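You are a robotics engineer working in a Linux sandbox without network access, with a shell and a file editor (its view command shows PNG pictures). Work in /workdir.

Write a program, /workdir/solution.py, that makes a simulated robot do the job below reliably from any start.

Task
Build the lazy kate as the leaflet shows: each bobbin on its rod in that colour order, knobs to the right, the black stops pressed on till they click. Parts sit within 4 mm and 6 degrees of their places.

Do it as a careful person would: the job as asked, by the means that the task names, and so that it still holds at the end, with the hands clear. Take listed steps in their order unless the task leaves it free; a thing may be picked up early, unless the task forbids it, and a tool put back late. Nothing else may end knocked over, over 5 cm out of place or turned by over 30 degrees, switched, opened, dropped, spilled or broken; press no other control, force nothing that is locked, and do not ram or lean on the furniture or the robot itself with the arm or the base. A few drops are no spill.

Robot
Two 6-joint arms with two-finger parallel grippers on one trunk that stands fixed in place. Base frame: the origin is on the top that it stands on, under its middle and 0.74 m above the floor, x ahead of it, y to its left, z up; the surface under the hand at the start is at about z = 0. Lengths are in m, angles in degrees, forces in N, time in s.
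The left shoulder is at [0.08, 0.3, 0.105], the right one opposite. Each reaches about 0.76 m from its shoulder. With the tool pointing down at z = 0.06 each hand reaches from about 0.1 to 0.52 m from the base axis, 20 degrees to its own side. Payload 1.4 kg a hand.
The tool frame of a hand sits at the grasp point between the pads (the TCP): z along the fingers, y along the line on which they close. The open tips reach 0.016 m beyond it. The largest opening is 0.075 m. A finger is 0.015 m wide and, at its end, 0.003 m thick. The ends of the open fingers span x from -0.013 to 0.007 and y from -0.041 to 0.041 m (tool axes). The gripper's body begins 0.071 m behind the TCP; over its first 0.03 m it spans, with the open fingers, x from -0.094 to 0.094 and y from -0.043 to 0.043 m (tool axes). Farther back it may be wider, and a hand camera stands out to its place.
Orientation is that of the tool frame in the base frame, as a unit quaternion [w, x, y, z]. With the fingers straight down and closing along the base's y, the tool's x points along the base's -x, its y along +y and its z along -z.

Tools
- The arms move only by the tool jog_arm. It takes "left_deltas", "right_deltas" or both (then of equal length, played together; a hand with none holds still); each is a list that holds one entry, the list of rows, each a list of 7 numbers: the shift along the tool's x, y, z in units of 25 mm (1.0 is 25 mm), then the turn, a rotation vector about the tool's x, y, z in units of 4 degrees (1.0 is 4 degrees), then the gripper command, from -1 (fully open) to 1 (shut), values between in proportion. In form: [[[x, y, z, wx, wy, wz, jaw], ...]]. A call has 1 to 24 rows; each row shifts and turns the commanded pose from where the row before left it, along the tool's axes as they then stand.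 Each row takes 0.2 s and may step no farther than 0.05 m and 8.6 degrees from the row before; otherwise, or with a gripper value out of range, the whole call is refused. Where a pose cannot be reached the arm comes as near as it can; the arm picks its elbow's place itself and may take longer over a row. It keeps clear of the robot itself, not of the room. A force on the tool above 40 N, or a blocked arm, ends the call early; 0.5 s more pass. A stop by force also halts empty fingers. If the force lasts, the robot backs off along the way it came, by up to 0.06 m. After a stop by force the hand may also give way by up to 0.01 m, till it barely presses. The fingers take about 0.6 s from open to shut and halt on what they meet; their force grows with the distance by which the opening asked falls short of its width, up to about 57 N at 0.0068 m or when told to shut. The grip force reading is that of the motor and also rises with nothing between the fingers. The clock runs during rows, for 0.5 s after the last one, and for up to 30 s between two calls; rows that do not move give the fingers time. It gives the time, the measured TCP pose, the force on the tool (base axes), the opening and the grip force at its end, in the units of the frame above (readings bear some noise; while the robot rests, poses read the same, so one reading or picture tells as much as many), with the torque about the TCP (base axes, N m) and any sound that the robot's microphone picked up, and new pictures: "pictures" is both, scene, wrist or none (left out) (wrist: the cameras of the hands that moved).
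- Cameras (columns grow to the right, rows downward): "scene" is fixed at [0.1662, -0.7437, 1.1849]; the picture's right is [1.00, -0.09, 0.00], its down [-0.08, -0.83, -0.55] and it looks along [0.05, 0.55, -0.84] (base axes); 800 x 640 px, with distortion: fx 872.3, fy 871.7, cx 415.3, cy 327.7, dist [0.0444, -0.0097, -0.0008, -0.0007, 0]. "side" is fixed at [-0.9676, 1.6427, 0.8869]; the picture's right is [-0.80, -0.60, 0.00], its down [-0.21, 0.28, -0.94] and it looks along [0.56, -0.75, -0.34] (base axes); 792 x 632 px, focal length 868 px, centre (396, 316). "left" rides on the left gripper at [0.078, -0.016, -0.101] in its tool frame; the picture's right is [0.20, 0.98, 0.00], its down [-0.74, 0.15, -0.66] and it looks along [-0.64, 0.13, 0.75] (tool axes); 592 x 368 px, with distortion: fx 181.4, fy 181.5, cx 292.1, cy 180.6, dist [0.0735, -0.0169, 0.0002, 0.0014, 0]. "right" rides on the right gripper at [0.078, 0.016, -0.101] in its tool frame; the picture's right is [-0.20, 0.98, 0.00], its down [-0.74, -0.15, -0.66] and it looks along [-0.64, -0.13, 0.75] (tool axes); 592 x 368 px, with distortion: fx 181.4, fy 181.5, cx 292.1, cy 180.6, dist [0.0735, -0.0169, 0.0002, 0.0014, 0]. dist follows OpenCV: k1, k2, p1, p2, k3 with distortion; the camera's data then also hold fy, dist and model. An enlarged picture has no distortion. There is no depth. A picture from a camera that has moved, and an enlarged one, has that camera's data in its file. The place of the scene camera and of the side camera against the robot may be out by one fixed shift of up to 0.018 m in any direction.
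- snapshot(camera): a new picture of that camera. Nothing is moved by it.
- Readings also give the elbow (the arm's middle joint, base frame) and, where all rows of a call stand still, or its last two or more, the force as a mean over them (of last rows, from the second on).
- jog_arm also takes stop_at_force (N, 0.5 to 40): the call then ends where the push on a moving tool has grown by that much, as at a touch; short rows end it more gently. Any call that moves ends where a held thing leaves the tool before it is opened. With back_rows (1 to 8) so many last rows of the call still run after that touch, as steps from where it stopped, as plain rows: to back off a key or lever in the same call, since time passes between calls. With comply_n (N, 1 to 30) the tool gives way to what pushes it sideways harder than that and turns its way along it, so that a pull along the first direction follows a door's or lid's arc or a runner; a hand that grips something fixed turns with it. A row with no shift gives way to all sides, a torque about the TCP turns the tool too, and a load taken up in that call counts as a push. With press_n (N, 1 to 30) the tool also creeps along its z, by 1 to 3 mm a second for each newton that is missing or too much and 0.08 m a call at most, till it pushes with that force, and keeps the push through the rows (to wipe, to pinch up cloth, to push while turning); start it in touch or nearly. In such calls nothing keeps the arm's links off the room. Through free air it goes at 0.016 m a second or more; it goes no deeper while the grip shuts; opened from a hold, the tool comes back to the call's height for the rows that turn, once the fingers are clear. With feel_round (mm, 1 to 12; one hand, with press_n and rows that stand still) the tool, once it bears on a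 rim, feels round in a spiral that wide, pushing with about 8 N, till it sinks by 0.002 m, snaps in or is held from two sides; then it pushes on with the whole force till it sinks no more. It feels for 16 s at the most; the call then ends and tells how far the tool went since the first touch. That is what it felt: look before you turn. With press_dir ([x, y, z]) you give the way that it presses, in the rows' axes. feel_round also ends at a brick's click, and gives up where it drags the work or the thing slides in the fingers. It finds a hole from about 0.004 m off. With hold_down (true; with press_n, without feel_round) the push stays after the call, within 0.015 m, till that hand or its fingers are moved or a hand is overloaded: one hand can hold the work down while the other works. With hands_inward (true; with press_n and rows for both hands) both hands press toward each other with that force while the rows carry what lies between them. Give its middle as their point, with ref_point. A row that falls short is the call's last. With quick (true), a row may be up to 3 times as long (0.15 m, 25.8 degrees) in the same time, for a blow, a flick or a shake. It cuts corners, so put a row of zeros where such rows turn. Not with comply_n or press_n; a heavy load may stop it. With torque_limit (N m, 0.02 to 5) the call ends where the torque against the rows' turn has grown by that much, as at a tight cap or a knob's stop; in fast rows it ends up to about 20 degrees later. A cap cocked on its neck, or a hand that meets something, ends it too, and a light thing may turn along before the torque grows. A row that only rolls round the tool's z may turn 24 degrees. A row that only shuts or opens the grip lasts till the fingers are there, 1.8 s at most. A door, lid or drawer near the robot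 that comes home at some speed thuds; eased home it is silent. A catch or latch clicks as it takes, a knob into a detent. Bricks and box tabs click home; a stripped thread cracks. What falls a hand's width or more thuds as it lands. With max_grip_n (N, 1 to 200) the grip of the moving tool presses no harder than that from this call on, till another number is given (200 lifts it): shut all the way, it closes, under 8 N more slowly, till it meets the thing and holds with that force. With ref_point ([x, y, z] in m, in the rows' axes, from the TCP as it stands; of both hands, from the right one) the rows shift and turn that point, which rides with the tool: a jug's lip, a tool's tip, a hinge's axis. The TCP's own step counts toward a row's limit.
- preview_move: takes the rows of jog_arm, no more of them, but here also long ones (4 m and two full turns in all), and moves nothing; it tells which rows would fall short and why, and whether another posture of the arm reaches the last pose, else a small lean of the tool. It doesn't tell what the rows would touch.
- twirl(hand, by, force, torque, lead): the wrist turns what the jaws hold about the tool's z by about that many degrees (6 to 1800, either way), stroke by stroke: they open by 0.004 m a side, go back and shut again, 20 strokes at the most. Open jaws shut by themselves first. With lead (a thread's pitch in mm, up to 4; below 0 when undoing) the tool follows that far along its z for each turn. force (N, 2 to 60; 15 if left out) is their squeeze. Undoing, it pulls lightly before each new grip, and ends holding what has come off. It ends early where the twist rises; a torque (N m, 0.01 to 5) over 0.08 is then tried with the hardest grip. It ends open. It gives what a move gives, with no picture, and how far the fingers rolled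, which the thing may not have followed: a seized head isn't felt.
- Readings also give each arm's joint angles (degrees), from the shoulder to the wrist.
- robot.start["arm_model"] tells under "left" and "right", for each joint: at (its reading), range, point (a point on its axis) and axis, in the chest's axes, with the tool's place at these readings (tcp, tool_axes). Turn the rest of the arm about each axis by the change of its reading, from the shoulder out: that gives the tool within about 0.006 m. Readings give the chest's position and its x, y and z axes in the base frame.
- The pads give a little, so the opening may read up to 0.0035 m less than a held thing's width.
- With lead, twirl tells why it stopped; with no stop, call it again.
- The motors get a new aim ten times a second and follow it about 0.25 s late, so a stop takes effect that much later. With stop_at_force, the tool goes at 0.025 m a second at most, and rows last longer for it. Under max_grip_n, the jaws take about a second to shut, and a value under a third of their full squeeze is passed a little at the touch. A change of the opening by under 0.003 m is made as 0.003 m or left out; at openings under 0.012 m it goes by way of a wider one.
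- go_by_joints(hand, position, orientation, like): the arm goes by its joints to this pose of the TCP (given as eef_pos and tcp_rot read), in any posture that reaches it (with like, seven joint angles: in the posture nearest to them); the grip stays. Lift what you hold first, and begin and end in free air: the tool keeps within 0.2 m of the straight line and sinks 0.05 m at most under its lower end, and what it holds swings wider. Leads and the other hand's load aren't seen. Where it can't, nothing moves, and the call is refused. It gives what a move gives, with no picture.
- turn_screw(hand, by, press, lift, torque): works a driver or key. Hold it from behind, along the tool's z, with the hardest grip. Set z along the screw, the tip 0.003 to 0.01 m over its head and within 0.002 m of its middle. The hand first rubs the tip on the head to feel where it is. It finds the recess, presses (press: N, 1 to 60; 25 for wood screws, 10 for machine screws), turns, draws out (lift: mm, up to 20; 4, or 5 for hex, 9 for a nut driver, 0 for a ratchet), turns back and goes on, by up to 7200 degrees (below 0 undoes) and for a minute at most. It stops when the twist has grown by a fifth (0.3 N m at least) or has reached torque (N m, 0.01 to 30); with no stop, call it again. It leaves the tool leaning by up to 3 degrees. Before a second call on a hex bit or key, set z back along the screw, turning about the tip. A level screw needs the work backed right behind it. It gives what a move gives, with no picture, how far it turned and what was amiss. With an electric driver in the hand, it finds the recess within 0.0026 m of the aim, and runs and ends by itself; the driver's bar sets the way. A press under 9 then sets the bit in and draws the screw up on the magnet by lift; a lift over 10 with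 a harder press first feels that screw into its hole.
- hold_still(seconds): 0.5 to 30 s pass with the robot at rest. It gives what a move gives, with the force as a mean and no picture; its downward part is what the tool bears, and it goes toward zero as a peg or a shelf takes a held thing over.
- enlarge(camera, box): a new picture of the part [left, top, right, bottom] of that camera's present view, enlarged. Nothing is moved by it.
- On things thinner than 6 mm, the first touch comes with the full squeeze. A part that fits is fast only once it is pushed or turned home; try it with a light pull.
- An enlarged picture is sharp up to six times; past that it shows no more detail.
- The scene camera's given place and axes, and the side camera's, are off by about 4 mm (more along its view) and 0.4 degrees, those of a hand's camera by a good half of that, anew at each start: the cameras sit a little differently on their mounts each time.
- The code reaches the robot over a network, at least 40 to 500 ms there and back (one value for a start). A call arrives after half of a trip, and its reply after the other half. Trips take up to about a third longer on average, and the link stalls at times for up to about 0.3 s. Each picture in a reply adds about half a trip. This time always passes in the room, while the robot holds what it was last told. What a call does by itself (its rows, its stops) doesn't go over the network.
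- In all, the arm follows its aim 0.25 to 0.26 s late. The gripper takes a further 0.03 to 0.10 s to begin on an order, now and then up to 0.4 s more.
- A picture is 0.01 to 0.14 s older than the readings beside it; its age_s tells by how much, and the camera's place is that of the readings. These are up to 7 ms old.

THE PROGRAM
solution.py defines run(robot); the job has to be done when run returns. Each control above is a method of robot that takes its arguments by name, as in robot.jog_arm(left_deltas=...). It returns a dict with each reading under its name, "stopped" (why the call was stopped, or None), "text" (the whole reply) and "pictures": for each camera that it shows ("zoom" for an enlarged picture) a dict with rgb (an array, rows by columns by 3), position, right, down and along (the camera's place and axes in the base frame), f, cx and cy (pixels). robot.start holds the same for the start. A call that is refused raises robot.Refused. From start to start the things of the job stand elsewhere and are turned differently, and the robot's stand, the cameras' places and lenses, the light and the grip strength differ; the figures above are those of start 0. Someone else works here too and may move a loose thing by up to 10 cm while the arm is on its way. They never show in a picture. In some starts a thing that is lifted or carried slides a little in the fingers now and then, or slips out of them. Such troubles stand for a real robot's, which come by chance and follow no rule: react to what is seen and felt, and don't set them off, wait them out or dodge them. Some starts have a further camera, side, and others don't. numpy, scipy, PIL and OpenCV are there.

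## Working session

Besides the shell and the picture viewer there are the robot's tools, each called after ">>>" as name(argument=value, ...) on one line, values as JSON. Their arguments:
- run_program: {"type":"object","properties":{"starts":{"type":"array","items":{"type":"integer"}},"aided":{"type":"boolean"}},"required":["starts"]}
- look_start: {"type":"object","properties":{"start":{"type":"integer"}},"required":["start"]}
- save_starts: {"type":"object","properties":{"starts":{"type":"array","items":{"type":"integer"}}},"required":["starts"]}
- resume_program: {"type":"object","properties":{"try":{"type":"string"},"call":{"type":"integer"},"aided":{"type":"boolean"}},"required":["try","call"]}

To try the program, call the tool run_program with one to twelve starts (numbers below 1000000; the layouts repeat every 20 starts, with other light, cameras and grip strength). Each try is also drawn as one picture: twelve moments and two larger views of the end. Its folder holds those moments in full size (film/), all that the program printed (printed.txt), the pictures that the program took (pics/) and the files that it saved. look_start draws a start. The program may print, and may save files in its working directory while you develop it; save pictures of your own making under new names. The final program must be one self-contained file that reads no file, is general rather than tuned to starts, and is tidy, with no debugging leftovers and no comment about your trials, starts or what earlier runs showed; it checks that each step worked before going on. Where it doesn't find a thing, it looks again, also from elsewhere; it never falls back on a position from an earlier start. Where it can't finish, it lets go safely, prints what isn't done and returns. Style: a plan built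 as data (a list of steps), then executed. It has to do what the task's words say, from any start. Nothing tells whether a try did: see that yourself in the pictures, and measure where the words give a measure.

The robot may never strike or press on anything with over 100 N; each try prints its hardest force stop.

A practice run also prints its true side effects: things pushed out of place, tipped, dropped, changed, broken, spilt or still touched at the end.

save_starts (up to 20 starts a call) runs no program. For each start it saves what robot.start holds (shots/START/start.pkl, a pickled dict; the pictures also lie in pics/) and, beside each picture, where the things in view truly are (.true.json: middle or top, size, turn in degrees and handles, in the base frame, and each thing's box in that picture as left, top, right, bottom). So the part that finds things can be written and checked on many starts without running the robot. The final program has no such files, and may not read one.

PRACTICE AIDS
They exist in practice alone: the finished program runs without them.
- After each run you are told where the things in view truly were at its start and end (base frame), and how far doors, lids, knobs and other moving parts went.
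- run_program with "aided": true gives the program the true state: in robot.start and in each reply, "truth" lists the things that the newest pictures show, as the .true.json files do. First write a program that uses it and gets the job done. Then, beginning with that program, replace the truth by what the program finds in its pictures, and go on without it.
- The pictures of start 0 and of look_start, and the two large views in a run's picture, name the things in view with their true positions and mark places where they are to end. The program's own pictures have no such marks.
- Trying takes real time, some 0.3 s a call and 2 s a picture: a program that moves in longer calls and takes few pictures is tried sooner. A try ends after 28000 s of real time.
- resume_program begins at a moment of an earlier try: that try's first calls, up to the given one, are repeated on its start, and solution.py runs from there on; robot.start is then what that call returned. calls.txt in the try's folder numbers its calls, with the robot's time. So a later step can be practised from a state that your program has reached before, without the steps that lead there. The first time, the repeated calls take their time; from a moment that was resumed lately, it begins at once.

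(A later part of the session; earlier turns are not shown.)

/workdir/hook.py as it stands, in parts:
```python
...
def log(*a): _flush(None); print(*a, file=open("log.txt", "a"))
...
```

```bash
cd /workdir; for d in runs/011_*; do echo "== $d"; grep -E "^(SETBACK|FAILED|REFIT|TRUTH|RuntimeError)|STOP|out of reach" $d/log.txt | cut -c1-260 | head -20; grep checkpoint $d/log.txt | tail -1; done
```

```text
== runs/011_start0
TRUTH 17 28 {'name': 'kate side board', 'centre': [0.316, 0.34, 0.063], 'size': [0.012, 0.2, 0.062], 'yaw': -90.0, 'tilt': 0, 'foot_top_z': [0.032, 0.094]}
TRUTH 20 378 {'name': 'kate side board', 'centre': [0.322, -0.044, 0.102], 'size': [0.012, 0.2, 0.062], 'yaw': -91.0, 'tilt': 7, 'foot_top_z': [0.06, 0.144]}
TRUTH 21 20 {'name': 'kate side board', 'centre': [0.322, -0.045, 0.086], 'size': [0.012, 0.2, 0.062], 'yaw': -91.0, 'tilt': 7, 'foot_top_z': [0.044, 0.128]}
#32 t=67.3  | l5 at [313.1 -54.2  69.9] off [0. 0. 0. 0. 0. 0.] F [ 2.4 -4.2 -0.1] w 11.7 <left hand out of reach, approached as far as the arm can: row 3 (row 3: the arm would meet the other arm; short by 0.003 m and 1.0 degrees)>
SETBACK 1 the right board isn't in its place
#36 t=71.3  | r8 at [ 330.1 -206.   113.5] off [0. 0. 0. 0. 0. 0.] F [-3.9 -1.1 -2.6] w 5.4 <right hand out of reach, approached as far as the arm can: row 2 (row 2: the arm would meet the other arm; short by 0.001 m and 4.0 degrees)>
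#37 t=72.4  | r8 at [ 330.2 -206.   113.6] off [0. 0. 0. 0. 0. 0.] F [-1.4 -1.7 -1.3] w 5.4 <right hand out of reach, approached as far as the arm can: row 2 (row 2: the arm would meet the other arm; short by 0.001 m and 5.0 degrees)>
SETBACK 1 the right hand didn't get to its goal
TRUTH 39 40 {'name': 'kate side board', 'centre': [0.318, -0.041, 0.089], 'size': [0.012, 0.2, 0.062], 'yaw': -90.0, 'tilt': 6, 'foot_top_z': [0.049, 0.13]}
#51 t=93.6  | l5 at [315.6 -53.6  64.7] off [0. 0. 0. 0. 0. 0.] F [-2.2  2.3  0.5] w 11.7 <left hand out of reach, approached as far as the arm can: row 1 (row 1: the arm would meet the other arm; short by 0.003 m and 1.0 degrees)>
#56 t=98.1  | l5 at [316.6 -56.6  82.7] off [0. 0. 0. 0. 0. 0.] F [-1.   1.9 -2.2] w 23.6 <left hand out of reach, approached as far as the arm can: row 3 (row 3: the arm would meet the other arm; short by 0.004 m and 0.0 degrees)>
#59 t=100.5  | l24 at [317.1 -56.1  82.2] off [0. 0. 0. 0. 0. 0.] F [ 1.8 -2.4  0.4] w 26.7 <left hand out of reach, approached as far as the arm can: row 1 (row 1: the arm would meet the other arm; short by 0.014 m and 0.0 degrees)>
#60 t=101.7  | l24 at [317.1 -56.   82.2] off [0. 0. 0. 0. 0. 0.] F [ 1.3 -2.4  0.1] w 26.7 <left hand out of reach, approached as far as the arm can: row 1 (row 1: the arm would meet the other arm; short by 0.014 m and 0.0 degrees)>
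SETBACK 2 the left hand didn't get to its goal
#61 t=102.9  | l24 at [317.1 -56.   82.2] off [0. 0. 0. 0. 0. 0.] F [ 1.9 -2.3  0.2] w 26.7 <left hand out of reach, approached as far as the arm can: row 1 (row 1: the arm would meet the other arm; short by 0.013 m and 0.0 degrees)>
#62 t=104.2  | l24 at [317.1 -56.   82.3] off [0. 0. 0. 0. 0. 0.] F [ 1.9 -3.4  0.6] w 26.7 <left hand out of reach, approached as far as the arm can: row 1 (row 1: the arm would meet the other arm; short by 0.014 m and 0.0 degrees)>
SETBACK 2 the left hand didn't get to its goal
#63 t=105.4  | l24 at [317.  -56.   82.3] off [0. 0. 0. 0. 0. 0.] F [ 0.9 -2.2  0.3] w 26.7 <left hand out of reach, approached as far as the arm can: row 1 (row 1: the arm would meet the other arm; short by 0.014 m and 0.0 degrees)>
#64 t=106.5  | l24 at [317.  -56.   82.3] off [0. 0. 0. 0. 0. 0.] F [ 1.1 -2.1 -0.1] w 26.7 <left hand out of reach, approached as far as the arm can: row 1 (row 1: the arm would meet the other arm; short by 0.014 m and 0.0 degrees)>
SETBACK 2 the left hand didn't get to its goal
=== checkpoint 58 1 stand_board ['right board'] t=98.1 real=296
== runs/011_start1
TRUTH 17 26 {'name': 'kate side board', 'centre': [0.266, 0.29, 0.064], 'size': [0.012, 0.2, 0.062], 'yaw': -90.0, 'tilt': 1, 'foot_top_z': [0.033, 0.096]}
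TRUTH 20 384 {'name': 'kate side board', 'centre': [0.276, -0.091, 0.104], 'size': [0.012, 0.2, 0.062], 'yaw': -91.0, 'tilt': 6, 'foot_top_z': [0.062, 0.145]}
TRUTH 21 22 {'name': 'kate side board', 'centre': [0.276, -0.091, 0.085], 'size': [0.012, 0.2, 0.062], 'yaw': -91.0, 'tilt': 6, 'foot_top_z': [0.043, 0.126]}
REFIT right board (141.0, 218) (171.0, 215) [-0.   0.7 -0.1  1.3  0.  -0. ]
#35 t=68.8  | l5 at [268.8 -93.9  66.5] off [0. 0. 0. 0. 0. 0.] F [ 1.  -0.8  3.9] w 11.7 <left hand out of reach, approached as far as the arm can: row 1 (row 1: the arm would meet the other arm; short by 0.004 m and 1.0 degrees)>
TRUTH 49 25 {'name': 'kate side board', 'centre': [0.267, 0.348, 0.062], 'size': [0.012, 0.2, 0.062], 'yaw': -90.0, 'tilt': 1, 'foot_top_z': [0.03, 0.094]}
TRUTH 52 111 {'name': 'kate side board', 'centre': [0.274, 0.009, 0.087], 'size': [0.012, 0.2, 0.062], 'yaw': -91.0, 'tilt': 7, 'foot_top_z': [0.046, 0.128]}
TRUTH 81 25 {'name': 'bobbin rod', 'centre': [0.191, -0.358, 0.051], 'size': [0.022, 0.022, 0.153], 'yaw': 176.0, 'tilt': 91, 'foot_top_z': [0.037, 0.066]}
TRUTH 84 158 {'name': 'bobbin rod', 'centre': [0.344, -0.199, 0.059], 'size': [0.022, 0.022, 0.153], 'yaw': -179.0, 'tilt': 90, 'foot_top_z': [0.047, 0.071]}
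TRUTH 104 24 {'name': 'teal plying bobbin', 'centre': [0.27, 0.12, 0.058], 'size': [0.054, 0.054, 0.085], 'yaw': -2.0, 'tilt': 90, 'foot_top_z': [0.026, 0.09]}
TRUTH 106 188 {'name': 'teal plying bobbin', 'centre': [0.344, -0.045, 0.113], 'size': [0.054, 0.054, 0.085], 'yaw': -3.0, 'tilt': 89, 'foot_top_z': [0.08, 0.145]}
TRUTH 113 47 {'name': 'teal plying bobbin', 'centre': [0.345, -0.046, 0.063], 'size': [0.054, 0.054, 0.085], 'yaw': 0.0, 'tilt': 90, 'foot_top_z': [0.032, 0.095]}
TRUTH 119 72 {'name': 'bobbin rod', 'centre': [0.344, -0.094, 0.059], 'size': [0.022, 0.022, 0.153], 'yaw': 176.0, 'tilt': 90, 'foot_top_z': [0.046, 0.071]}
TRUTH 133 26 {'name': 'teal plying bobbin', 'centre': [0.345, -0.042, 0.058], 'size': [0.054, 0.054, 0.085], 'yaw': 1.0, 'tilt': 91, 'foot_top_z': [0.022, 0.094]}
TRUTH 145 26 {'name': 'bobbin rod', 'centre': [0.266, -0.358, 0.051], 'size': [0.022, 0.022, 0.153], 'yaw': 179.0, 'tilt': 90, 'foot_top_z': [0.038, 0.065]}
TRUTH 148 158 {'name': 'bobbin rod', 'centre': [0.278, -0.198, 0.06], 'size': [0.022, 0.022, 0.153], 'yaw': -4.0, 'tilt': 90, 'foot_top_z': [0.047, 0.072]}
TRUTH 167 24 {'name': 'yellow plying bobbin', 'centre': [0.18, 0.119, 0.058], 'size': [0.054, 0.054, 0.085], 'yaw': -2.0, 'tilt': 90, 'foot_top_z': [0.026, 0.09]}
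TRUTH 169 90 {'name': 'yellow plying bobbin', 'centre': [0.275, -0.043, 0.113], 'size': [0.054, 0.054, 0.085], 'yaw': -3.0, 'tilt': 89, 'foot_top_z': [0.081, 0.146]}
TRUTH 175 54 {'name': 'yellow plying bobbin', 'centre': [0.278, -0.047, 0.058], 'size': [0.054, 0.054, 0.085], 'yaw': -2.0, 'tilt': 90, 'foot_top_z': [0.026, 0.09]}
TRUTH 182 72 {'name': 'bobbin rod', 'centre': [0.276, -0.094, 0.059], 'size': [0.022, 0.022, 0.153], 'yaw': 1.0, 'tilt': 90, 'foot_top_z': [0.046, 0.071]}
=== checkpoint 138 3 thread ['teal bobbin', 'far rod'] t=216.9 real=591
== runs/011_start10
TRUTH 17 25 {'name': 'kate side board', 'centre': [0.317, 0.29, 0.063], 'size': [0.012, 0.2, 0.062], 'yaw': -90.0, 'tilt': 0, 'foot_top_z': [0.032, 0.095]}
TRUTH 20 380 {'name': 'kate side board', 'centre': [0.324, -0.091, 0.102], 'size': [0.012, 0.2, 0.062], 'yaw': -91.0, 'tilt': 7, 'foot_top_z': [0.06, 0.143]}
TRUTH 21 21 {'name': 'kate side board', 'centre': [0.324, -0.091, 0.085], 'size': [0.012, 0.2, 0.062], 'yaw': -91.0, 'tilt': 7, 'foot_top_z': [0.044, 0.127]}
#36 t=68.9  | l5 at [323.4 -97.5  66. ] off [0. 0. 0. 0. 0. 0.] F [-0.6 -0.2  1.4] w 11.6 <left hand out of reach, approached as far as the arm can: row 1 (row 1: the arm would meet the other arm; short by 0.004 m and 1.0 degrees)>
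TRUTH 53 23 {'name': 'kate side board', 'centre': [0.317, 0.349, 0.06], 'size': [0.012, 0.2, 0.062], 'yaw': -90.0, 'tilt': 1, 'foot_top_z': [0.028, 0.093]}
TRUTH 56 113 {'name': 'kate side board', 'centre': [0.323, 0.008, 0.084], 'size': [0.012, 0.2, 0.062], 'yaw': -91.0, 'tilt': 6, 'foot_top_z': [0.046, 0.122]}
TRUTH 84 26 {'name': 'bobbin rod', 'centre': [0.24, -0.357, 0.05], 'size': [0.022, 0.022, 0.153], 'yaw': 175.0, 'tilt': 91, 'foot_top_z': [0.036, 0.065]}
TRUTH 87 168 {'name': 'bobbin rod', 'centre': [0.391, -0.196, 0.062], 'size': [0.022, 0.022, 0.153], 'yaw': -177.0, 'tilt': 89, 'foot_top_z': [0.048, 0.077]}
TRUTH 97 19 {'name': 'bobbin rod', 'centre': [0.395, -0.169, 0.059], 'size': [0.022, 0.022, 0.153], 'yaw': -179.0, 'tilt': 90, 'foot_top_z': [0.045, 0.073]}
TRUTH 107 24 {'name': 'teal plying bobbin', 'centre': [0.319, 0.121, 0.056], 'size': [0.054, 0.054, 0.085], 'yaw': -1.0, 'tilt': 90, 'foot_top_z': [0.024, 0.089]}
TRUTH 109 182 {'name': 'teal plying bobbin', 'centre': [0.394, -0.044, 0.112], 'size': [0.054, 0.054, 0.085], 'yaw': -2.0, 'tilt': 90, 'foot_top_z': [0.08, 0.145]}
TRUTH 114 49 {'name': 'teal plying bobbin', 'centre': [0.396, -0.044, 0.062], 'size': [0.054, 0.054, 0.085], 'yaw': -1.0, 'tilt': 90, 'foot_top_z': [0.03, 0.095]}
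TRUTH 119 79 {'name': 'bobbin rod', 'centre': [0.394, -0.093, 0.059], 'size': [0.022, 0.022, 0.153], 'yaw': 180.0, 'tilt': 90, 'foot_top_z': [0.046, 0.073]}
TRUTH 132 24 {'name': 'bobbin rod', 'centre': [0.395, -0.063, 0.06], 'size': [0.022, 0.022, 0.153], 'yaw': -179.0, 'tilt': 90, 'foot_top_z': [0.046, 0.073]}
TRUTH 133 20 {'name': 'bobbin rod', 'centre': [0.395, -0.048, 0.059], 'size': [0.022, 0.022, 0.153], 'yaw': 180.0, 'tilt': 90, 'foot_top_z': [0.045, 0.073]}
TRUTH 133 21 {'name': 'teal plying bobbin', 'centre': [0.395, -0.042, 0.058], 'size': [0.054, 0.054, 0.085], 'yaw': 1.0, 'tilt': 90, 'foot_top_z': [0.024, 0.091]}
SETBACK 3 the teal bobbin isn't in its place
TRUTH 136 55 {'name': 'bobbin rod', 'centre': [0.395, -0.104, 0.059], 'size': [0.022, 0.022, 0.153], 'yaw': -179.0, 'tilt': 90, 'foot_top_z': [0.045, 0.072]}
TRUTH 146 20 {'name': 'teal plying bobbin', 'centre': [0.395, -0.047, 0.074], 'size': [0.054, 0.054, 0.085], 'yaw': 0.0, 'tilt': 90, 'foot_top_z': [0.041, 0.108]}
TRUTH 148 36 {'name': 'teal plying bobbin', 'centre': [0.394, -0.047, 0.109], 'size': [0.054, 0.054, 0.085], 'yaw': -1.0, 'tilt': 90, 'foot_top_z': [0.075, 0.142]}
=== checkpoint 76 2 stand_board ['left board'] t=129.6 real=334
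== runs/011_start13
TRUTH 17 28 {'name': 'kate side board', 'centre': [0.317, 0.39, 0.063], 'size': [0.012, 0.2, 0.062], 'yaw': -90.0, 'tilt': 0, 'foot_top_z': [0.032, 0.094]}
TRUTH 20 384 {'name': 'kate side board', 'centre': [0.32, 0.006, 0.108], 'size': [0.012, 0.2, 0.062], 'yaw': -91.0, 'tilt': 7, 'foot_top_z': [0.066, 0.15]}
TRUTH 21 23 {'name': 'kate side board', 'centre': [0.319, 0.007, 0.088], 'size': [0.012, 0.2, 0.062], 'yaw': -91.0, 'tilt': 7, 'foot_top_z': [0.046, 0.13]}
TRUTH 49 28 {'name': 'kate side board', 'centre': [0.318, 0.45, 0.062], 'size': [0.012, 0.2, 0.062], 'yaw': -90.0, 'tilt': 0, 'foot_top_z': [0.03, 0.093]}
TRUTH 52 117 {'name': 'kate side board', 'centre': [0.323, 0.107, 0.092], 'size': [0.012, 0.2, 0.062], 'yaw': -91.0, 'tilt': 8, 'foot_top_z': [0.05, 0.133]}
TRUTH 78 25 {'name': 'bobbin rod', 'centre': [0.242, -0.258, 0.052], 'size': [0.022, 0.022, 0.153], 'yaw': 179.0, 'tilt': 90, 'foot_top_z': [0.038, 0.065]}
TRUTH 81 169 {'name': 'bobbin rod', 'centre': [0.393, -0.099, 0.058], 'size': [0.022, 0.022, 0.153], 'yaw': 177.0, 'tilt': 91, 'foot_top_z': [0.043, 0.072]}
TRUTH 84 23 {'name': 'bobbin rod', 'centre': [0.394, -0.085, 0.058], 'size': [0.022, 0.022, 0.153], 'yaw': 176.0, 'tilt': 91, 'foot_top_z': [0.043, 0.072]}
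TRUTH 90 23 {'name': 'bobbin rod', 'centre': [0.395, -0.069, 0.059], 'size': [0.022, 0.022, 0.153], 'yaw': -180.0, 'tilt': 90, 'foot_top_z': [0.046, 0.073]}
TRUTH 98 26 {'name': 'teal plying bobbin', 'centre': [0.323, 0.22, 0.058], 'size': [0.054, 0.054, 0.085], 'yaw': 0.0, 'tilt': 90, 'foot_top_z': [0.027, 0.089]}
TRUTH 100 179 {'name': 'teal plying bobbin', 'centre': [0.394, 0.054, 0.114], 'size': [0.054, 0.054, 0.085], 'yaw': -2.0, 'tilt': 90, 'foot_top_z': [0.082, 0.145]}
TRUTH 107 49 {'name': 'teal plying bobbin', 'centre': [0.396, 0.054, 0.062], 'size': [0.054, 0.054, 0.085], 'yaw': 0.0, 'tilt': 90, 'foot_top_z': [0.031, 0.093]}
TRUTH 112 70 {'name': 'bobbin rod', 'centre': [0.395, -0.008, 0.059], 'size': [0.022, 0.022, 0.153], 'yaw': 179.0, 'tilt': 90, 'foot_top_z': [0.045, 0.072]}
TRUTH 118 32 {'name': 'bobbin rod', 'centre': [0.396, 0.016, 0.058], 'size': [0.022, 0.022, 0.153], 'yaw': 177.0, 'tilt': 91, 'foot_top_z': [0.044, 0.073]}
TRUTH 125 29 {'name': 'bobbin rod', 'centre': [0.395, 0.037, 0.059], 'size': [0.022, 0.022, 0.153], 'yaw': -178.0, 'tilt': 90, 'foot_top_z': [0.045, 0.073]}
TRUTH 126 24 {'name': 'bobbin rod', 'centre': [0.395, 0.052, 0.059], 'size': [0.022, 0.022, 0.153], 'yaw': 179.0, 'tilt': 90, 'foot_top_z': [0.045, 0.073]}
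TRUTH 138 26 {'name': 'bobbin rod', 'centre': [0.315, -0.257, 0.052], 'size': [0.022, 0.022, 0.153], 'yaw': 179.0, 'tilt': 90, 'foot_top_z': [0.039, 0.066]}
TRUTH 141 159 {'name': 'bobbin rod', 'centre': [0.324, -0.097, 0.056], 'size': [0.022, 0.022, 0.153], 'yaw': 177.0, 'tilt': 91, 'foot_top_z': [0.042, 0.071]}
TRUTH 144 21 {'name': 'bobbin rod', 'centre': [0.326, -0.084, 0.057], 'size': [0.022, 0.022, 0.153], 'yaw': 176.0, 'tilt': 91, 'foot_top_z': [0.042, 0.072]}
TRUTH 153 19 {'name': 'bobbin rod', 'centre': [0.326, -0.071, 0.06], 'size': [0.022, 0.022, 0.153], 'yaw': 179.0, 'tilt': 90, 'foot_top_z': [0.046, 0.074]}
=== checkpoint 382 9 plant_post ['post'] t=596.7 real=1671
== runs/011_start14
TRUTH 17 26 {'name': 'kate side board', 'centre': [0.316, 0.241, 0.063], 'size': [0.012, 0.2, 0.062], 'yaw': -90.0, 'tilt': 1, 'foot_top_z': [0.031, 0.094]}
TRUTH 20 378 {'name': 'kate side board', 'centre': [0.324, -0.143, 0.082], 'size': [0.012, 0.2, 0.062], 'yaw': -91.0, 'tilt': 7, 'foot_top_z': [0.041, 0.123]}
TRUTH 53 27 {'name': 'kate side board', 'centre': [0.314, 0.3, 0.063], 'size': [0.012, 0.2, 0.062], 'yaw': -90.0, 'tilt': 0, 'foot_top_z': [0.032, 0.095]}
TRUTH 56 119 {'name': 'kate side board', 'centre': [0.322, -0.042, 0.089], 'size': [0.012, 0.2, 0.062], 'yaw': -91.0, 'tilt': 7, 'foot_top_z': [0.048, 0.13]}
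TRUTH 85 25 {'name': 'bobbin rod', 'centre': [0.241, -0.408, 0.05], 'size': [0.022, 0.022, 0.153], 'yaw': 179.0, 'tilt': 90, 'foot_top_z': [0.037, 0.064]}
TRUTH 88 172 {'name': 'bobbin rod', 'centre': [0.39, -0.248, 0.062], 'size': [0.022, 0.022, 0.153], 'yaw': -178.0, 'tilt': 90, 'foot_top_z': [0.048, 0.076]}
TRUTH 91 23 {'name': 'bobbin rod', 'centre': [0.393, -0.235, 0.059], 'size': [0.022, 0.022, 0.153], 'yaw': 179.0, 'tilt': 90, 'foot_top_z': [0.046, 0.073]}
TRUTH 98 23 {'name': 'bobbin rod', 'centre': [0.394, -0.219, 0.059], 'size': [0.022, 0.022, 0.153], 'yaw': -179.0, 'tilt': 90, 'foot_top_z': [0.045, 0.073]}
TRUTH 107 26 {'name': 'teal plying bobbin', 'centre': [0.319, 0.071, 0.059], 'size': [0.054, 0.054, 0.085], 'yaw': 0.0, 'tilt': 90, 'foot_top_z': [0.027, 0.091]}
TRUTH 109 175 {'name': 'teal plying bobbin', 'centre': [0.394, -0.094, 0.112], 'size': [0.054, 0.054, 0.085], 'yaw': -3.0, 'tilt': 89, 'foot_top_z': [0.08, 0.145]}
TRUTH 115 52 {'name': 'teal plying bobbin', 'centre': [0.395, -0.096, 0.06], 'size': [0.054, 0.054, 0.085], 'yaw': -1.0, 'tilt': 90, 'foot_top_z': [0.028, 0.092]}
TRUTH 122 86 {'name': 'bobbin rod', 'centre': [0.394, -0.142, 0.059], 'size': [0.022, 0.022, 0.153], 'yaw': -180.0, 'tilt': 90, 'foot_top_z': [0.045, 0.072]}
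TRUTH 135 28 {'name': 'bobbin rod', 'centre': [0.394, -0.114, 0.059], 'size': [0.022, 0.022, 0.153], 'yaw': -180.0, 'tilt': 90, 'foot_top_z': [0.045, 0.072]}
TRUTH 136 26 {'name': 'bobbin rod', 'centre': [0.394, -0.097, 0.059], 'size': [0.022, 0.022, 0.153], 'yaw': 179.0, 'tilt': 90, 'foot_top_z': [0.045, 0.073]}
TRUTH 149 26 {'name': 'bobbin rod', 'centre': [0.315, -0.407, 0.051], 'size': [0.022, 0.022, 0.153], 'yaw': 178.0, 'tilt': 90, 'foot_top_z': [0.038, 0.064]}
TRUTH 152 156 {'name': 'bobbin rod', 'centre': [0.321, -0.246, 0.061], 'size': [0.022, 0.022, 0.153], 'yaw': -179.0, 'tilt': 90, 'foot_top_z': [0.047, 0.074]}
TRUTH 155 24 {'name': 'bobbin rod', 'centre': [0.324, -0.231, 0.058], 'size': [0.022, 0.022, 0.153], 'yaw': 177.0, 'tilt': 91, 'foot_top_z': [0.044, 0.072]}
TRUTH 164 20 {'name': 'bobbin rod', 'centre': [0.326, -0.22, 0.059], 'size': [0.022, 0.022, 0.153], 'yaw': 180.0, 'tilt': 90, 'foot_top_z': [0.045, 0.072]}
TRUTH 174 25 {'name': 'yellow plying bobbin', 'centre': [0.231, 0.071, 0.059], 'size': [0.054, 0.054, 0.085], 'yaw': 0.0, 'tilt': 90, 'foot_top_z': [0.028, 0.09]}
TRUTH 176 88 {'name': 'yellow plying bobbin', 'centre': [0.325, -0.094, 0.115], 'size': [0.054, 0.054, 0.085], 'yaw': -4.0, 'tilt': 89, 'foot_top_z': [0.082, 0.148]}
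=== checkpoint 209 4 thread ['yellow bobbin', 'middle rod'] t=298.0 real=820
== runs/011_start2
TRUTH 17 26 {'name': 'kate side board', 'centre': [0.316, 0.341, 0.064], 'size': [0.012, 0.2, 0.062], 'yaw': -90.0, 'tilt': 0, 'foot_top_z': [0.033, 0.095]}
TRUTH 20 387 {'name': 'kate side board', 'centre': [0.322, -0.045, 0.102], 'size': [0.012, 0.2, 0.062], 'yaw': -91.0, 'tilt': 7, 'foot_top_z': [0.061, 0.144]}
TRUTH 21 21 {'name': 'kate side board', 'centre': [0.322, -0.044, 0.085], 'size': [0.012, 0.2, 0.062], 'yaw': -91.0, 'tilt': 7, 'foot_top_z': [0.044, 0.127]}
TRUTH 53 27 {'name': 'kate side board', 'centre': [0.317, 0.4, 0.064], 'size': [0.012, 0.2, 0.062], 'yaw': -90.0, 'tilt': 0, 'foot_top_z': [0.032, 0.095]}
TRUTH 56 115 {'name': 'kate side board', 'centre': [0.324, 0.059, 0.091], 'size': [0.012, 0.2, 0.062], 'yaw': -91.0, 'tilt': 7, 'foot_top_z': [0.049, 0.133]}
TRUTH 82 24 {'name': 'bobbin rod', 'centre': [0.242, -0.308, 0.051], 'size': [0.022, 0.022, 0.153], 'yaw': 179.0, 'tilt': 90, 'foot_top_z': [0.037, 0.064]}
TRUTH 85 165 {'name': 'bobbin rod', 'centre': [0.392, -0.148, 0.058], 'size': [0.022, 0.022, 0.153], 'yaw': 179.0, 'tilt': 90, 'foot_top_z': [0.044, 0.072]}
TRUTH 102 28 {'name': 'teal plying bobbin', 'centre': [0.319, 0.171, 0.06], 'size': [0.054, 0.054, 0.085], 'yaw': 0.0, 'tilt': 90, 'foot_top_z': [0.028, 0.091]}
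TRUTH 104 183 {'name': 'teal plying bobbin', 'centre': [0.393, 0.006, 0.113], 'size': [0.054, 0.054, 0.085], 'yaw': -4.0, 'tilt': 89, 'foot_top_z': [0.081, 0.146]}
TRUTH 109 48 {'name': 'teal plying bobbin', 'centre': [0.395, 0.006, 0.062], 'size': [0.054, 0.054, 0.085], 'yaw': -2.0, 'tilt': 90, 'foot_top_z': [0.03, 0.094]}
TRUTH 116 59 {'name': 'bobbin rod', 'centre': [0.396, -0.061, 0.059], 'size': [0.022, 0.022, 0.153], 'yaw': -180.0, 'tilt': 90, 'foot_top_z': [0.045, 0.072]}
TRUTH 122 30 {'name': 'bobbin rod', 'centre': [0.395, -0.034, 0.058], 'size': [0.022, 0.022, 0.153], 'yaw': 178.0, 'tilt': 90, 'foot_top_z': [0.044, 0.073]}
TRUTH 129 24 {'name': 'bobbin rod', 'centre': [0.395, -0.012, 0.059], 'size': [0.022, 0.022, 0.153], 'yaw': -177.0, 'tilt': 89, 'foot_top_z': [0.045, 0.073]}
TRUTH 130 21 {'name': 'teal plying bobbin', 'centre': [0.395, 0.008, 0.057], 'size': [0.054, 0.054, 0.085], 'yaw': 1.0, 'tilt': 90, 'foot_top_z': [0.024, 0.091]}
TRUTH 141 24 {'name': 'bobbin rod', 'centre': [0.316, -0.306, 0.05], 'size': [0.022, 0.022, 0.153], 'yaw': 179.0, 'tilt': 90, 'foot_top_z': [0.037, 0.064]}
TRUTH 144 163 {'name': 'bobbin rod', 'centre': [0.324, -0.144, 0.058], 'size': [0.022, 0.022, 0.153], 'yaw': 178.0, 'tilt': 91, 'foot_top_z': [0.044, 0.072]}
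TRUTH 162 27 {'name': 'yellow plying bobbin', 'centre': [0.229, 0.17, 0.06], 'size': [0.054, 0.054, 0.085], 'yaw': 0.0, 'tilt': 90, 'foot_top_z': [0.029, 0.092]}
TRUTH 164 95 {'name': 'yellow plying bobbin', 'centre': [0.326, 0.009, 0.114], 'size': [0.054, 0.054, 0.085], 'yaw': -6.0, 'tilt': 89, 'foot_top_z': [0.082, 0.147]}
TRUTH 171 51 {'name': 'yellow plying bobbin', 'centre': [0.328, 0.003, 0.06], 'size': [0.054, 0.054, 0.085], 'yaw': -1.0, 'tilt': 90, 'foot_top_z': [0.028, 0.092]}
REFIT yellow bobbin (30.0, 53) (40.0, 55) [-0.2  3.4  0.   0.4 -0.  -0. ]
=== checkpoint 357 8 press_stop ['near stop', 'near rod'] t=556.5 real=1516
== runs/011_start4
TRUTH 17 27 {'name': 'kate side board', 'centre': [0.316, 0.34, 0.063], 'size': [0.012, 0.2, 0.062], 'yaw': -90.0, 'tilt': 0, 'foot_top_z': [0.032, 0.094]}
TRUTH 20 378 {'name': 'kate side board', 'centre': [0.324, -0.044, 0.101], 'size': [0.012, 0.2, 0.062], 'yaw': -91.0, 'tilt': 6, 'foot_top_z': [0.06, 0.142]}
TRUTH 21 22 {'name': 'kate side board', 'centre': [0.324, -0.043, 0.084], 'size': [0.012, 0.2, 0.062], 'yaw': -91.0, 'tilt': 6, 'foot_top_z': [0.044, 0.125]}
#35 t=66.7  | l5 at [314.6 -52.5  67.2] off [0. 0. 0. 0. 0. 0.] F [0.5 0.  1.4] w 11.7 <left hand out of reach, approached as far as the arm can: row 1 (row 1: the arm would meet the other arm; short by 0.003 m and 1.0 degrees)>
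TRUTH 49 27 {'name': 'kate side board', 'centre': [0.317, 0.4, 0.062], 'size': [0.012, 0.2, 0.062], 'yaw': -90.0, 'tilt': 1, 'foot_top_z': [0.03, 0.095]}
TRUTH 52 119 {'name': 'kate side board', 'centre': [0.323, 0.058, 0.088], 'size': [0.012, 0.2, 0.062], 'yaw': -91.0, 'tilt': 5, 'foot_top_z': [0.049, 0.127]}
TRUTH 82 25 {'name': 'bobbin rod', 'centre': [0.241, -0.308, 0.051], 'size': [0.022, 0.022, 0.153], 'yaw': 179.0, 'tilt': 90, 'foot_top_z': [0.038, 0.065]}
TRUTH 85 173 {'name': 'bobbin rod', 'centre': [0.393, -0.148, 0.059], 'size': [0.022, 0.022, 0.153], 'yaw': -180.0, 'tilt': 90, 'foot_top_z': [0.045, 0.072]}
TRUTH 88 26 {'name': 'bobbin rod', 'centre': [0.394, -0.133, 0.059], 'size': [0.022, 0.022, 0.153], 'yaw': 179.0, 'tilt': 90, 'foot_top_z': [0.045, 0.073]}
TRUTH 92 23 {'name': 'bobbin rod', 'centre': [0.395, -0.121, 0.059], 'size': [0.022, 0.022, 0.153], 'yaw': 179.0, 'tilt': 90, 'foot_top_z': [0.046, 0.073]}
TRUTH 102 29 {'name': 'teal plying bobbin', 'centre': [0.32, 0.17, 0.061], 'size': [0.054, 0.054, 0.085], 'yaw': -1.0, 'tilt': 90, 'foot_top_z': [0.028, 0.093]}
TRUTH 104 172 {'name': 'teal plying bobbin', 'centre': [0.392, 0.007, 0.11], 'size': [0.054, 0.054, 0.085], 'yaw': -4.0, 'tilt': 89, 'foot_top_z': [0.077, 0.143]}
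TRUTH 110 49 {'name': 'teal plying bobbin', 'centre': [0.396, 0.005, 0.062], 'size': [0.054, 0.054, 0.085], 'yaw': -1.0, 'tilt': 90, 'foot_top_z': [0.03, 0.094]}
TRUTH 114 68 {'name': 'bobbin rod', 'centre': [0.395, -0.063, 0.059], 'size': [0.022, 0.022, 0.153], 'yaw': 180.0, 'tilt': 90, 'foot_top_z': [0.045, 0.072]}
TRUTH 120 38 {'name': 'bobbin rod', 'centre': [0.395, -0.036, 0.058], 'size': [0.022, 0.022, 0.153], 'yaw': 177.0, 'tilt': 91, 'foot_top_z': [0.044, 0.073]}
TRUTH 129 31 {'name': 'bobbin rod', 'centre': [0.396, -0.013, 0.059], 'size': [0.022, 0.022, 0.153], 'yaw': -177.0, 'tilt': 89, 'foot_top_z': [0.045, 0.073]}
TRUTH 130 26 {'name': 'bobbin rod', 'centre': [0.396, 0.002, 0.059], 'size': [0.022, 0.022, 0.153], 'yaw': -180.0, 'tilt': 90, 'foot_top_z': [0.046, 0.072]}
TRUTH 142 28 {'name': 'bobbin rod', 'centre': [0.316, -0.307, 0.052], 'size': [0.022, 0.022, 0.153], 'yaw': 179.0, 'tilt': 90, 'foot_top_z': [0.038, 0.065]}
TRUTH 145 153 {'name': 'bobbin rod', 'centre': [0.327, -0.148, 0.058], 'size': [0.022, 0.022, 0.153], 'yaw': 178.0, 'tilt': 90, 'foot_top_z': [0.044, 0.072]}
TRUTH 148 24 {'name': 'bobbin rod', 'centre': [0.327, -0.134, 0.057], 'size': [0.022, 0.022, 0.153], 'yaw': 178.0, 'tilt': 90, 'foot_top_z': [0.043, 0.071]}
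=== checkpoint 433 9 plant_post ['post'] t=574.6 real=1676
== runs/011_start9
TRUTH 17 26 {'name': 'kate side board', 'centre': [0.316, 0.439, 0.063], 'size': [0.012, 0.2, 0.062], 'yaw': -90.0, 'tilt': 0, 'foot_top_z': [0.032, 0.094]}
TRUTH 20 388 {'name': 'kate side board', 'centre': [0.322, 0.058, 0.109], 'size': [0.012, 0.2, 0.062], 'yaw': -91.0, 'tilt': 7, 'foot_top_z': [0.067, 0.15]}
TRUTH 21 20 {'name': 'kate side board', 'centre': [0.321, 0.058, 0.09], 'size': [0.012, 0.2, 0.062], 'yaw': -91.0, 'tilt': 7, 'foot_top_z': [0.049, 0.132]}
TRUTH 24 18 {'name': 'kate side board', 'centre': [0.323, 0.057, 0.075], 'size': [0.012, 0.2, 0.062], 'yaw': -91.0, 'tilt': 8, 'foot_top_z': [0.032, 0.118]}
TRUTH 29 19 {'name': 'kate side board', 'centre': [0.33, 0.054, 0.061], 'size': [0.012, 0.2, 0.062], 'yaw': -90.0, 'tilt': 6, 'foot_top_z': [0.019, 0.103]}
TRUTH 47 26 {'name': 'kate side board', 'centre': [0.315, 0.5, 0.063], 'size': [0.012, 0.2, 0.062], 'yaw': -90.0, 'tilt': 0, 'foot_top_z': [0.032, 0.095]}
TRUTH 50 108 {'name': 'kate side board', 'centre': [0.322, 0.157, 0.091], 'size': [0.012, 0.2, 0.062], 'yaw': -91.0, 'tilt': 7, 'foot_top_z': [0.05, 0.133]}
TRUTH 53 18 {'name': 'kate side board', 'centre': [0.323, 0.157, 0.075], 'size': [0.012, 0.2, 0.062], 'yaw': -91.0, 'tilt': 7, 'foot_top_z': [0.033, 0.117]}
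TRUTH 59 19 {'name': 'kate side board', 'centre': [0.33, 0.156, 0.062], 'size': [0.012, 0.2, 0.062], 'yaw': -90.0, 'tilt': 6, 'foot_top_z': [0.02, 0.104]}
TRUTH 78 25 {'name': 'bobbin rod', 'centre': [0.241, -0.208, 0.052], 'size': [0.022, 0.022, 0.153], 'yaw': 179.0, 'tilt': 90, 'foot_top_z': [0.038, 0.066]}
TRUTH 81 160 {'name': 'bobbin rod', 'centre': [0.391, -0.047, 0.058], 'size': [0.022, 0.022, 0.153], 'yaw': 178.0, 'tilt': 90, 'foot_top_z': [0.044, 0.072]}
TRUTH 100 26 {'name': 'teal plying bobbin', 'centre': [0.321, 0.27, 0.059], 'size': [0.054, 0.054, 0.085], 'yaw': 0.0, 'tilt': 90, 'foot_top_z': [0.027, 0.09]}
TRUTH 102 187 {'name': 'teal plying bobbin', 'centre': [0.392, 0.105, 0.112], 'size': [0.054, 0.054, 0.085], 'yaw': -5.0, 'tilt': 89, 'foot_top_z': [0.079, 0.144]}
TRUTH 107 51 {'name': 'teal plying bobbin', 'centre': [0.395, 0.105, 0.061], 'size': [0.054, 0.054, 0.085], 'yaw': -2.0, 'tilt': 90, 'foot_top_z': [0.029, 0.093]}
TRUTH 112 57 {'name': 'bobbin rod', 'centre': [0.395, 0.042, 0.059], 'size': [0.022, 0.022, 0.153], 'yaw': 179.0, 'tilt': 90, 'foot_top_z': [0.045, 0.072]}
TRUTH 118 20 {'name': 'bobbin rod', 'centre': [0.394, 0.065, 0.058], 'size': [0.022, 0.022, 0.153], 'yaw': 177.0, 'tilt': 91, 'foot_top_z': [0.044, 0.073]}
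TRUTH 126 26 {'name': 'teal plying bobbin', 'centre': [0.394, 0.108, 0.058], 'size': [0.054, 0.054, 0.085], 'yaw': 2.0, 'tilt': 90, 'foot_top_z': [0.024, 0.091]}
TRUTH 138 25 {'name': 'bobbin rod', 'centre': [0.317, -0.207, 0.052], 'size': [0.022, 0.022, 0.153], 'yaw': 179.0, 'tilt': 90, 'foot_top_z': [0.038, 0.065]}
TRUTH 141 159 {'name': 'bobbin rod', 'centre': [0.321, -0.047, 0.058], 'size': [0.022, 0.022, 0.153], 'yaw': 178.0, 'tilt': 90, 'foot_top_z': [0.043, 0.072]}
TRUTH 157 26 {'name': 'yellow plying bobbin', 'centre': [0.232, 0.271, 0.059], 'size': [0.054, 0.054, 0.085], 'yaw': 0.0, 'tilt': 90, 'foot_top_z': [0.028, 0.09]}
=== checkpoint 375 8 press_stop ['near stop', 'near rod'] t=503.7 real=1456
```

```bash
cd /workdir && cat > lg.sh <<'EOF'
#!/bin/bash
# lg.sh run from to : compact log between two call numbers
awk -v a=$2 -v b=$3 '/^#/{n=substr($1,2)+0} n>=a && n<=b' runs/$1/log.txt | grep -v ^TRUTH | sed -e 's/ t=[0-9.]*//; s/  */ /g; s/\[ /[/g; s/ \]/]/g' | cut -c1-${4:-150}
EOF
chmod +x lg.sh; for d in runs/011_*; do echo "== $d"; grep -E "^(REFIT|SETBACK)" $d/log.txt | cut -c1-130 | sed -e 's/  */ /g' | head -12; done; ./lg.sh 011_start10 128 175
```

```text
== runs/011_start0
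SETBACK 1 the right board isn't in its place
SETBACK 1 the right hand didn't get to its goal
SETBACK 2 the left hand didn't get to its goal
SETBACK 2 the left hand didn't get to its goal
SETBACK 2 the left hand didn't get to its goal
== runs/011_start1
REFIT right board (141.0, 218) (171.0, 215) [-0. 0.7 -0.1 1.3 0. -0. ]
SETBACK 4 the yellow bobbin isn't in its place
REFIT yellow bobbin (93.0, 173) (131.0, 172) [ 1.4 -3.7 -1.7 0.4 0. -1.8]
SETBACK 4 the yellow bobbin isn't in its place
SETBACK 4 the yellow bobbin isn't in its place
== runs/011_start10
SETBACK 3 the teal bobbin isn't in its place
REFIT teal bobbin (33.0, 58) (45.0, 60) [-0.2 3.6 0.3 0. 0. 0. ]
SETBACK 3 the far rod didn't enter the teal bobbin
REFIT far rod (42.0, 132) (113.0, 134) [-0.1 -1.1 -2.5 5.4 0. 0.6]
REFIT teal bobbin (11.0, 75) (29.0, 67) [-0.1 6.8 -9. -7.4 -0.1 0. ]
REFIT far rod (54.0, 135) (106.0, 133) [-0.1 -0.8 -1.5 -3.8 0.1 -0.1]
REFIT teal bobbin (8.0, 86) (15.0, 69) [-0.1 7.2 -5.5 -0.4 -0. 0.1]
REFIT far rod (66.0, 160) (115.0, 160) [ 0.1 0.4 0.3 4.5 -0.1 -0.1]
SETBACK 3 the teal bobbin couldn't be lined up
== runs/011_start13
== runs/011_start14
REFIT near rod (75.0, 120) (102.0, 120) [-0.5 -2.5 -6.1 -5.6 0.2 0.9]
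REFIT near rod (81.0, 161) (136.0, 164) [ 0.7 1.8 5.4 5.5 -0.5 -0.5]
REFIT near rod (19.0, 32) (25.0, 29) [ 0.3 0.9 1.4 1.6 -0.1 -0. ]
SETBACK 5 the red bobbin isn't in its place
REFIT red bobbin (121.0, 191) (148.0, 192) [ 0.6 -3.4 -1.7 -1. 0. -0.1]
REFIT near rod (15.0, 68) (72.0, 88) [-0.1 -0.1 2.3 20.8 -0. 1.7]
SETBACK 5 the near rod didn't enter the red bobbin
REFIT red bobbin (8.0, 53) (12.0, 42) [-0. 0.3 -3.5 -6.3 -0.1 -0. ]
REFIT near rod (42.0, 88) (69.0, 82) [-0.3 -5. -4. -9.1 0.4 -1. ]
REFIT red bobbin (17.0, 97) (62.0, 118) [ 0.1 -2.5 7.3 -9.8 -0.1 0.1]
REFIT near rod (41.0, 82) (73.0, 83) [-0.3 -0. 0.3 -6.3 0.2 -0.4]
REFIT near rod (48.0, 83) (62.0, 80) [-0.1 -0.8 -0.8 -5.1 0.1 -0.5]
== runs/011_start2
REFIT yellow bobbin (30.0, 53) (40.0, 55) [-0.2 3.4 0. 0.4 -0. -0. ]
REFIT post (95.0, 153) (111.0, 147) [-0. -0.8 -3.9 -0.5 0.1 0. ]
SETBACK 9 the post isn't in its place
REFIT post (86.0, 159) (124.0, 160) [-0.1 -1.2 -9. -1.7 0.1 4.5]
SETBACK 9 the post isn't in its place
SETBACK 9 the post isn't in its place
== runs/011_start4
REFIT yellow bobbin (28.0, 55) (41.0, 55) [-0.1 3.9 0.1 0.2 -0. 0.1]
REFIT yellow bobbin (39.0, 70) (53.0, 70) [ 0.5 -5.9 -0.7 0.1 0. -0.5]
SETBACK 4 the yellow bobbin isn't in its place
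== runs/011_start9
SETBACK 5 the near rod didn't enter the right board
SETBACK 9 the post isn't in its place
SETBACK 9 the post isn't where it was
SETBACK 9 the post isn't where it was
#128 | r1 at [403.6 -150.1 68.6] off [-1.3 -2.2 -1. -0.5 -0.2 0.1] F [-0.1 -0.4 -0.3] w 20.1
#129 | r1 at [403.7 -149.8 68.5] off [-1.6 -2.6 -1.5 -0.7 -0.1 0.] F [-1.5 -0.4 -1.] w 20.1
#130 | r1 at [404. -149.4 68.7] off [-1.5 -2.8 -1.7 -1. -0.1 0.1] F [-2.3 -1.1 -0.5] w 20.1
#131 | r1 at [404.1 -149.2 68.5] off [-1.5 -2.9 -2.1 -1. -0.1 0.1] F [1.3 -0.6 0.2] w 20.1
line up far rod [2.7 0.4] [1.3 0.2]
#132 | r8 at [403.9 -129.9 69.7] off [-1.7 -3.2 -2.1 -1.1 -0.3 0.1] F [-2.4 -1.6 -2.] w 20.1
second hole [-0.2 57.9 0.7]
#133 | r5 at [403.5 -114.4 68.8] off [-0.5 -2.8 -0.5 -0.2 0. 0.2] F [-3.9 -3.1 0.6] w 20.1
#135 fit 0.9s surprise 3.7 bas:250/336 rigboa:104/292 lefboa:113/129 teabob:115/136 farrod:13/24 midrod:14/28
#135 fit 0.2s surprise 0.4 farrod:17/25
#135 fit 0.2s surprise 0.9 farrod:21/31
check far rod [-0.1 2.3 0.2 -0.4 -0. 0.] (13.0, 24)
check teal bobbin [-0.2 3.4 -1.4 -0.4 -0. 0.] (115.0, 136)
SETBACK 3 the teal bobbin isn't in its place
#136 | r24 at [406.1 -172.6 68.6] off [1.4 -0.7 -1. -0.1 -0. -0.3] F [0.1 1.5 -1.] w 20.1
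#137 | r24 at [406.2 -234. 67.2] off [1.5 -1.7 -2.3 0.2 -0. -0.3] F [-4. 1.8 -0.5] w 20.1
#139 fit 0.8s surprise 3.0 bas:280/292 rigboa:118/134 lefboa:131/135 teabob:11/28 farrod:105/132 midrod:15/24
started [1. -44.1 -1.4] [1.4 -116.1 -2.3 0.3 0. 0.2]
#140 | l8 at [401.6 -36.2 110.4] off [-2. -0.5 1.6 -0.5 0.6 -0.6] F [-4. 2.7 -1.9] w 58.1
#142 fit 0.8s surprise 4.4 bas:156/172 rigboa:188/200 lefboa:309/351 teabob:156/185 farrod:45/54 nearod:6/16
#143 | l8 at [401.3 -38.2 57.2] off [-2.2 -0.7 -0.2 -0.6 0.7 -0.8] F [-0.3 0. 0.8] w 58.1
#144 | l1 at [403.1 -37.5 55.6] off [-1.7 -0.4 -1.3 -0.3 0.5 -0.5] F [-0.2 1.3 1.] w 58.1
#145 | l2 at [403.4 -37.7 55.3] off [-1.4 -0.6 -1.6 -0.4 0.6 -0.5] F [-2.7 3.1 0.1] w 41.8
#146 | l4 at [402.7 -36.7 75.9] off [-0.7 1. -5.3 0.3 0.6 -0.1] F [0.5 -0.5 -2.6] w 41.8
#147 fit 0.4s surprise 4.7 bas:69/70 rigboa:71/75 lefboa:149/199 teabob:86/115
#147 fit 0.2s surprise 0.4 teabob:87/115
#148 | l5 at [402.2 -34.8 109.8] off [-1.8 0.7 -5.2 -0. 1.1 -0.6] F [5.7 -4.1 1.2] w 41.8
#150 fit 0.3s surprise 3.4 bas:256/280 rigboa:96/101 lefboa:134/170 teabob:85/113 farrod:111/133
#150 fit 0.2s surprise 0.3 teabob:87/116
#151 | l1 at [403.7 -35.1 111.6] off [-1.4 0.5 -5.1 -0. 1.2 -0.6] F [2.3 -2.1 0.6] w 41.8
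line up teal bobbin [3.1 1.2] [0.9 0.5]
#152 | l11 at [402.8 -34.4 62.7] off [-3.3 0.4 -2.3 -0.2 0.9 -0.6] F [2.5 -0.7 1.3] w 41.8
#154 fit 0.8s surprise 2.1 bas:325/369 rigboa:85/104 lefboa:128/172 teabob:33/58 farrod:109/132
#154 fit 0.2s surprise 0.8 teabob:45/60
REFIT teal bobbin (33.0, 58) (45.0, 60) [-0.2 3.6 0.3 0. 0. 0.]
#155 | l2 at [404.2 -36.3 59.8] off [-2.9 1.3 -2.8 -0.3 0.8 -0.6] F [-5.5 2.8 -1.6] w 41.8
#156 | l1 at [403.8 -37.2 60.3] off [-3.2 1.4 -2.1 -0.3 0.6 -0.8] F [-3.3 3.6 -0.6] w 41.8
#157 | l1 at [404.2 -37.2 60.2] off [-2.9 1.8 -1.7 -0.2 0.6 -0.5] F [-4. 3.6 -1.3] w 41.8
#158 | l1 at [403.7 -37.6 58.7] off [-3.2 1.9 -2.8 0.1 0.7 -0.5] F [-3.3 4.1 -1.6] w 41.8
line up teal bobbin [5.9 0.4] [1. 0.3]
#160 fit 0.3s surprise 2.8 bas:326/366 rigboa:80/106 lefboa:127/177 teabob:40/54 farrod:110/134
#160 fit 0.1s surprise 0.2 teabob:40/54
#161 | l1 at [404.5 -37.3 58.8] off [-2.8 2.5 -3.1 0.3 1. -0.3] F [-4.9 4.7 -1.4] w 41.8
#162 | l1 at [404.6 -37.3 58.8] off [-2.4 3. -3.4 0.5 1.1 -0.2] F [-4.3 2.5 -1.5] w 41.8
#163 | l1 at [404.6 -37.3 58.8] off [-2. 3.5 -3.8 0.7 1.1 -0.1] F [-0.9 1.5 -0.3] w 41.8
#164 | l1 at [404.4 -37.6 59.] off [-1.8 3.7 -3.9 1. 1.1 -0.1] F [-1.8 3.3 -1.2] w 41.8
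line up teal bobbin [1.8 0.6] [0.9 0.5]
#165 | r18 at [403.7 -166. 65.7] off [-0.7 -8.2 -4.1 -1.2 0.2 0.1] F [-0.9 -5.6 3.3] w 20.1
#167 fit 1.0s surprise 5.2 bas:373/451 rigboa:269/323 lefboa:141/175 teabob:99/129 farrod:63/87
#167 fit 0.3s surprise 0.5 teabob:99/128
#167 fit 0.2s surprise 0.5 farrod:65/88
threaded 30 [0.2 20. -6.2] [-0.4 -52. -3.1 -1.3 0. -0.2] [0.4 -1.8 -0.3 0.3 0. 0.3]
SETBACK 3 the far rod didn't enter the teal bobbin
#168 | r24 at [406. -222.6 67.] off [1.2 -3.4 -5.4 -1.4 0.1 -0.] F [-3.2 1.5 -1.7] w 20.1
#169 | r3 at [405.6 -231. 66.9] off [0.8 -4.3 -5.8 -1.4 0.1 -0.1] F [-2.8 0.2 -2.3] w 20.1
#171 fit 0.7s surprise 4.5 bas:195/210 rigboa:36/95 lefboa:178/218 teabob:82/96 farrod:110/136
started [1.4 -41.5 -3.] [2.4 -113.5 -3.5 0.2 0. 0.4]
#172 | l6 at [402.7 -33.9 111.1] off [-0.4 1.1 -3.6 0.4 0.8 -0.2] F [3.2 -2.8 2.1] w 41.8
#174 fit 0.8s surprise 6.8 bas:273/302 rigboa:15/104 lefboa:137/168 teabob:89/112 farrod:42/132
#174 fit 0.3s surprise 1.7 farrod:113/134
REFIT far rod (42.0, 132) (113.0, 134) [-0.1 -1.1 -2.5 5.4 0. 0.6]
#175 | l1 at [401.7 -35.5 111.2] off [-1.8 0.2 -4.3 0.1 0.9 -0.5] F [5.7 -3.1 1.5] w 41.8
```

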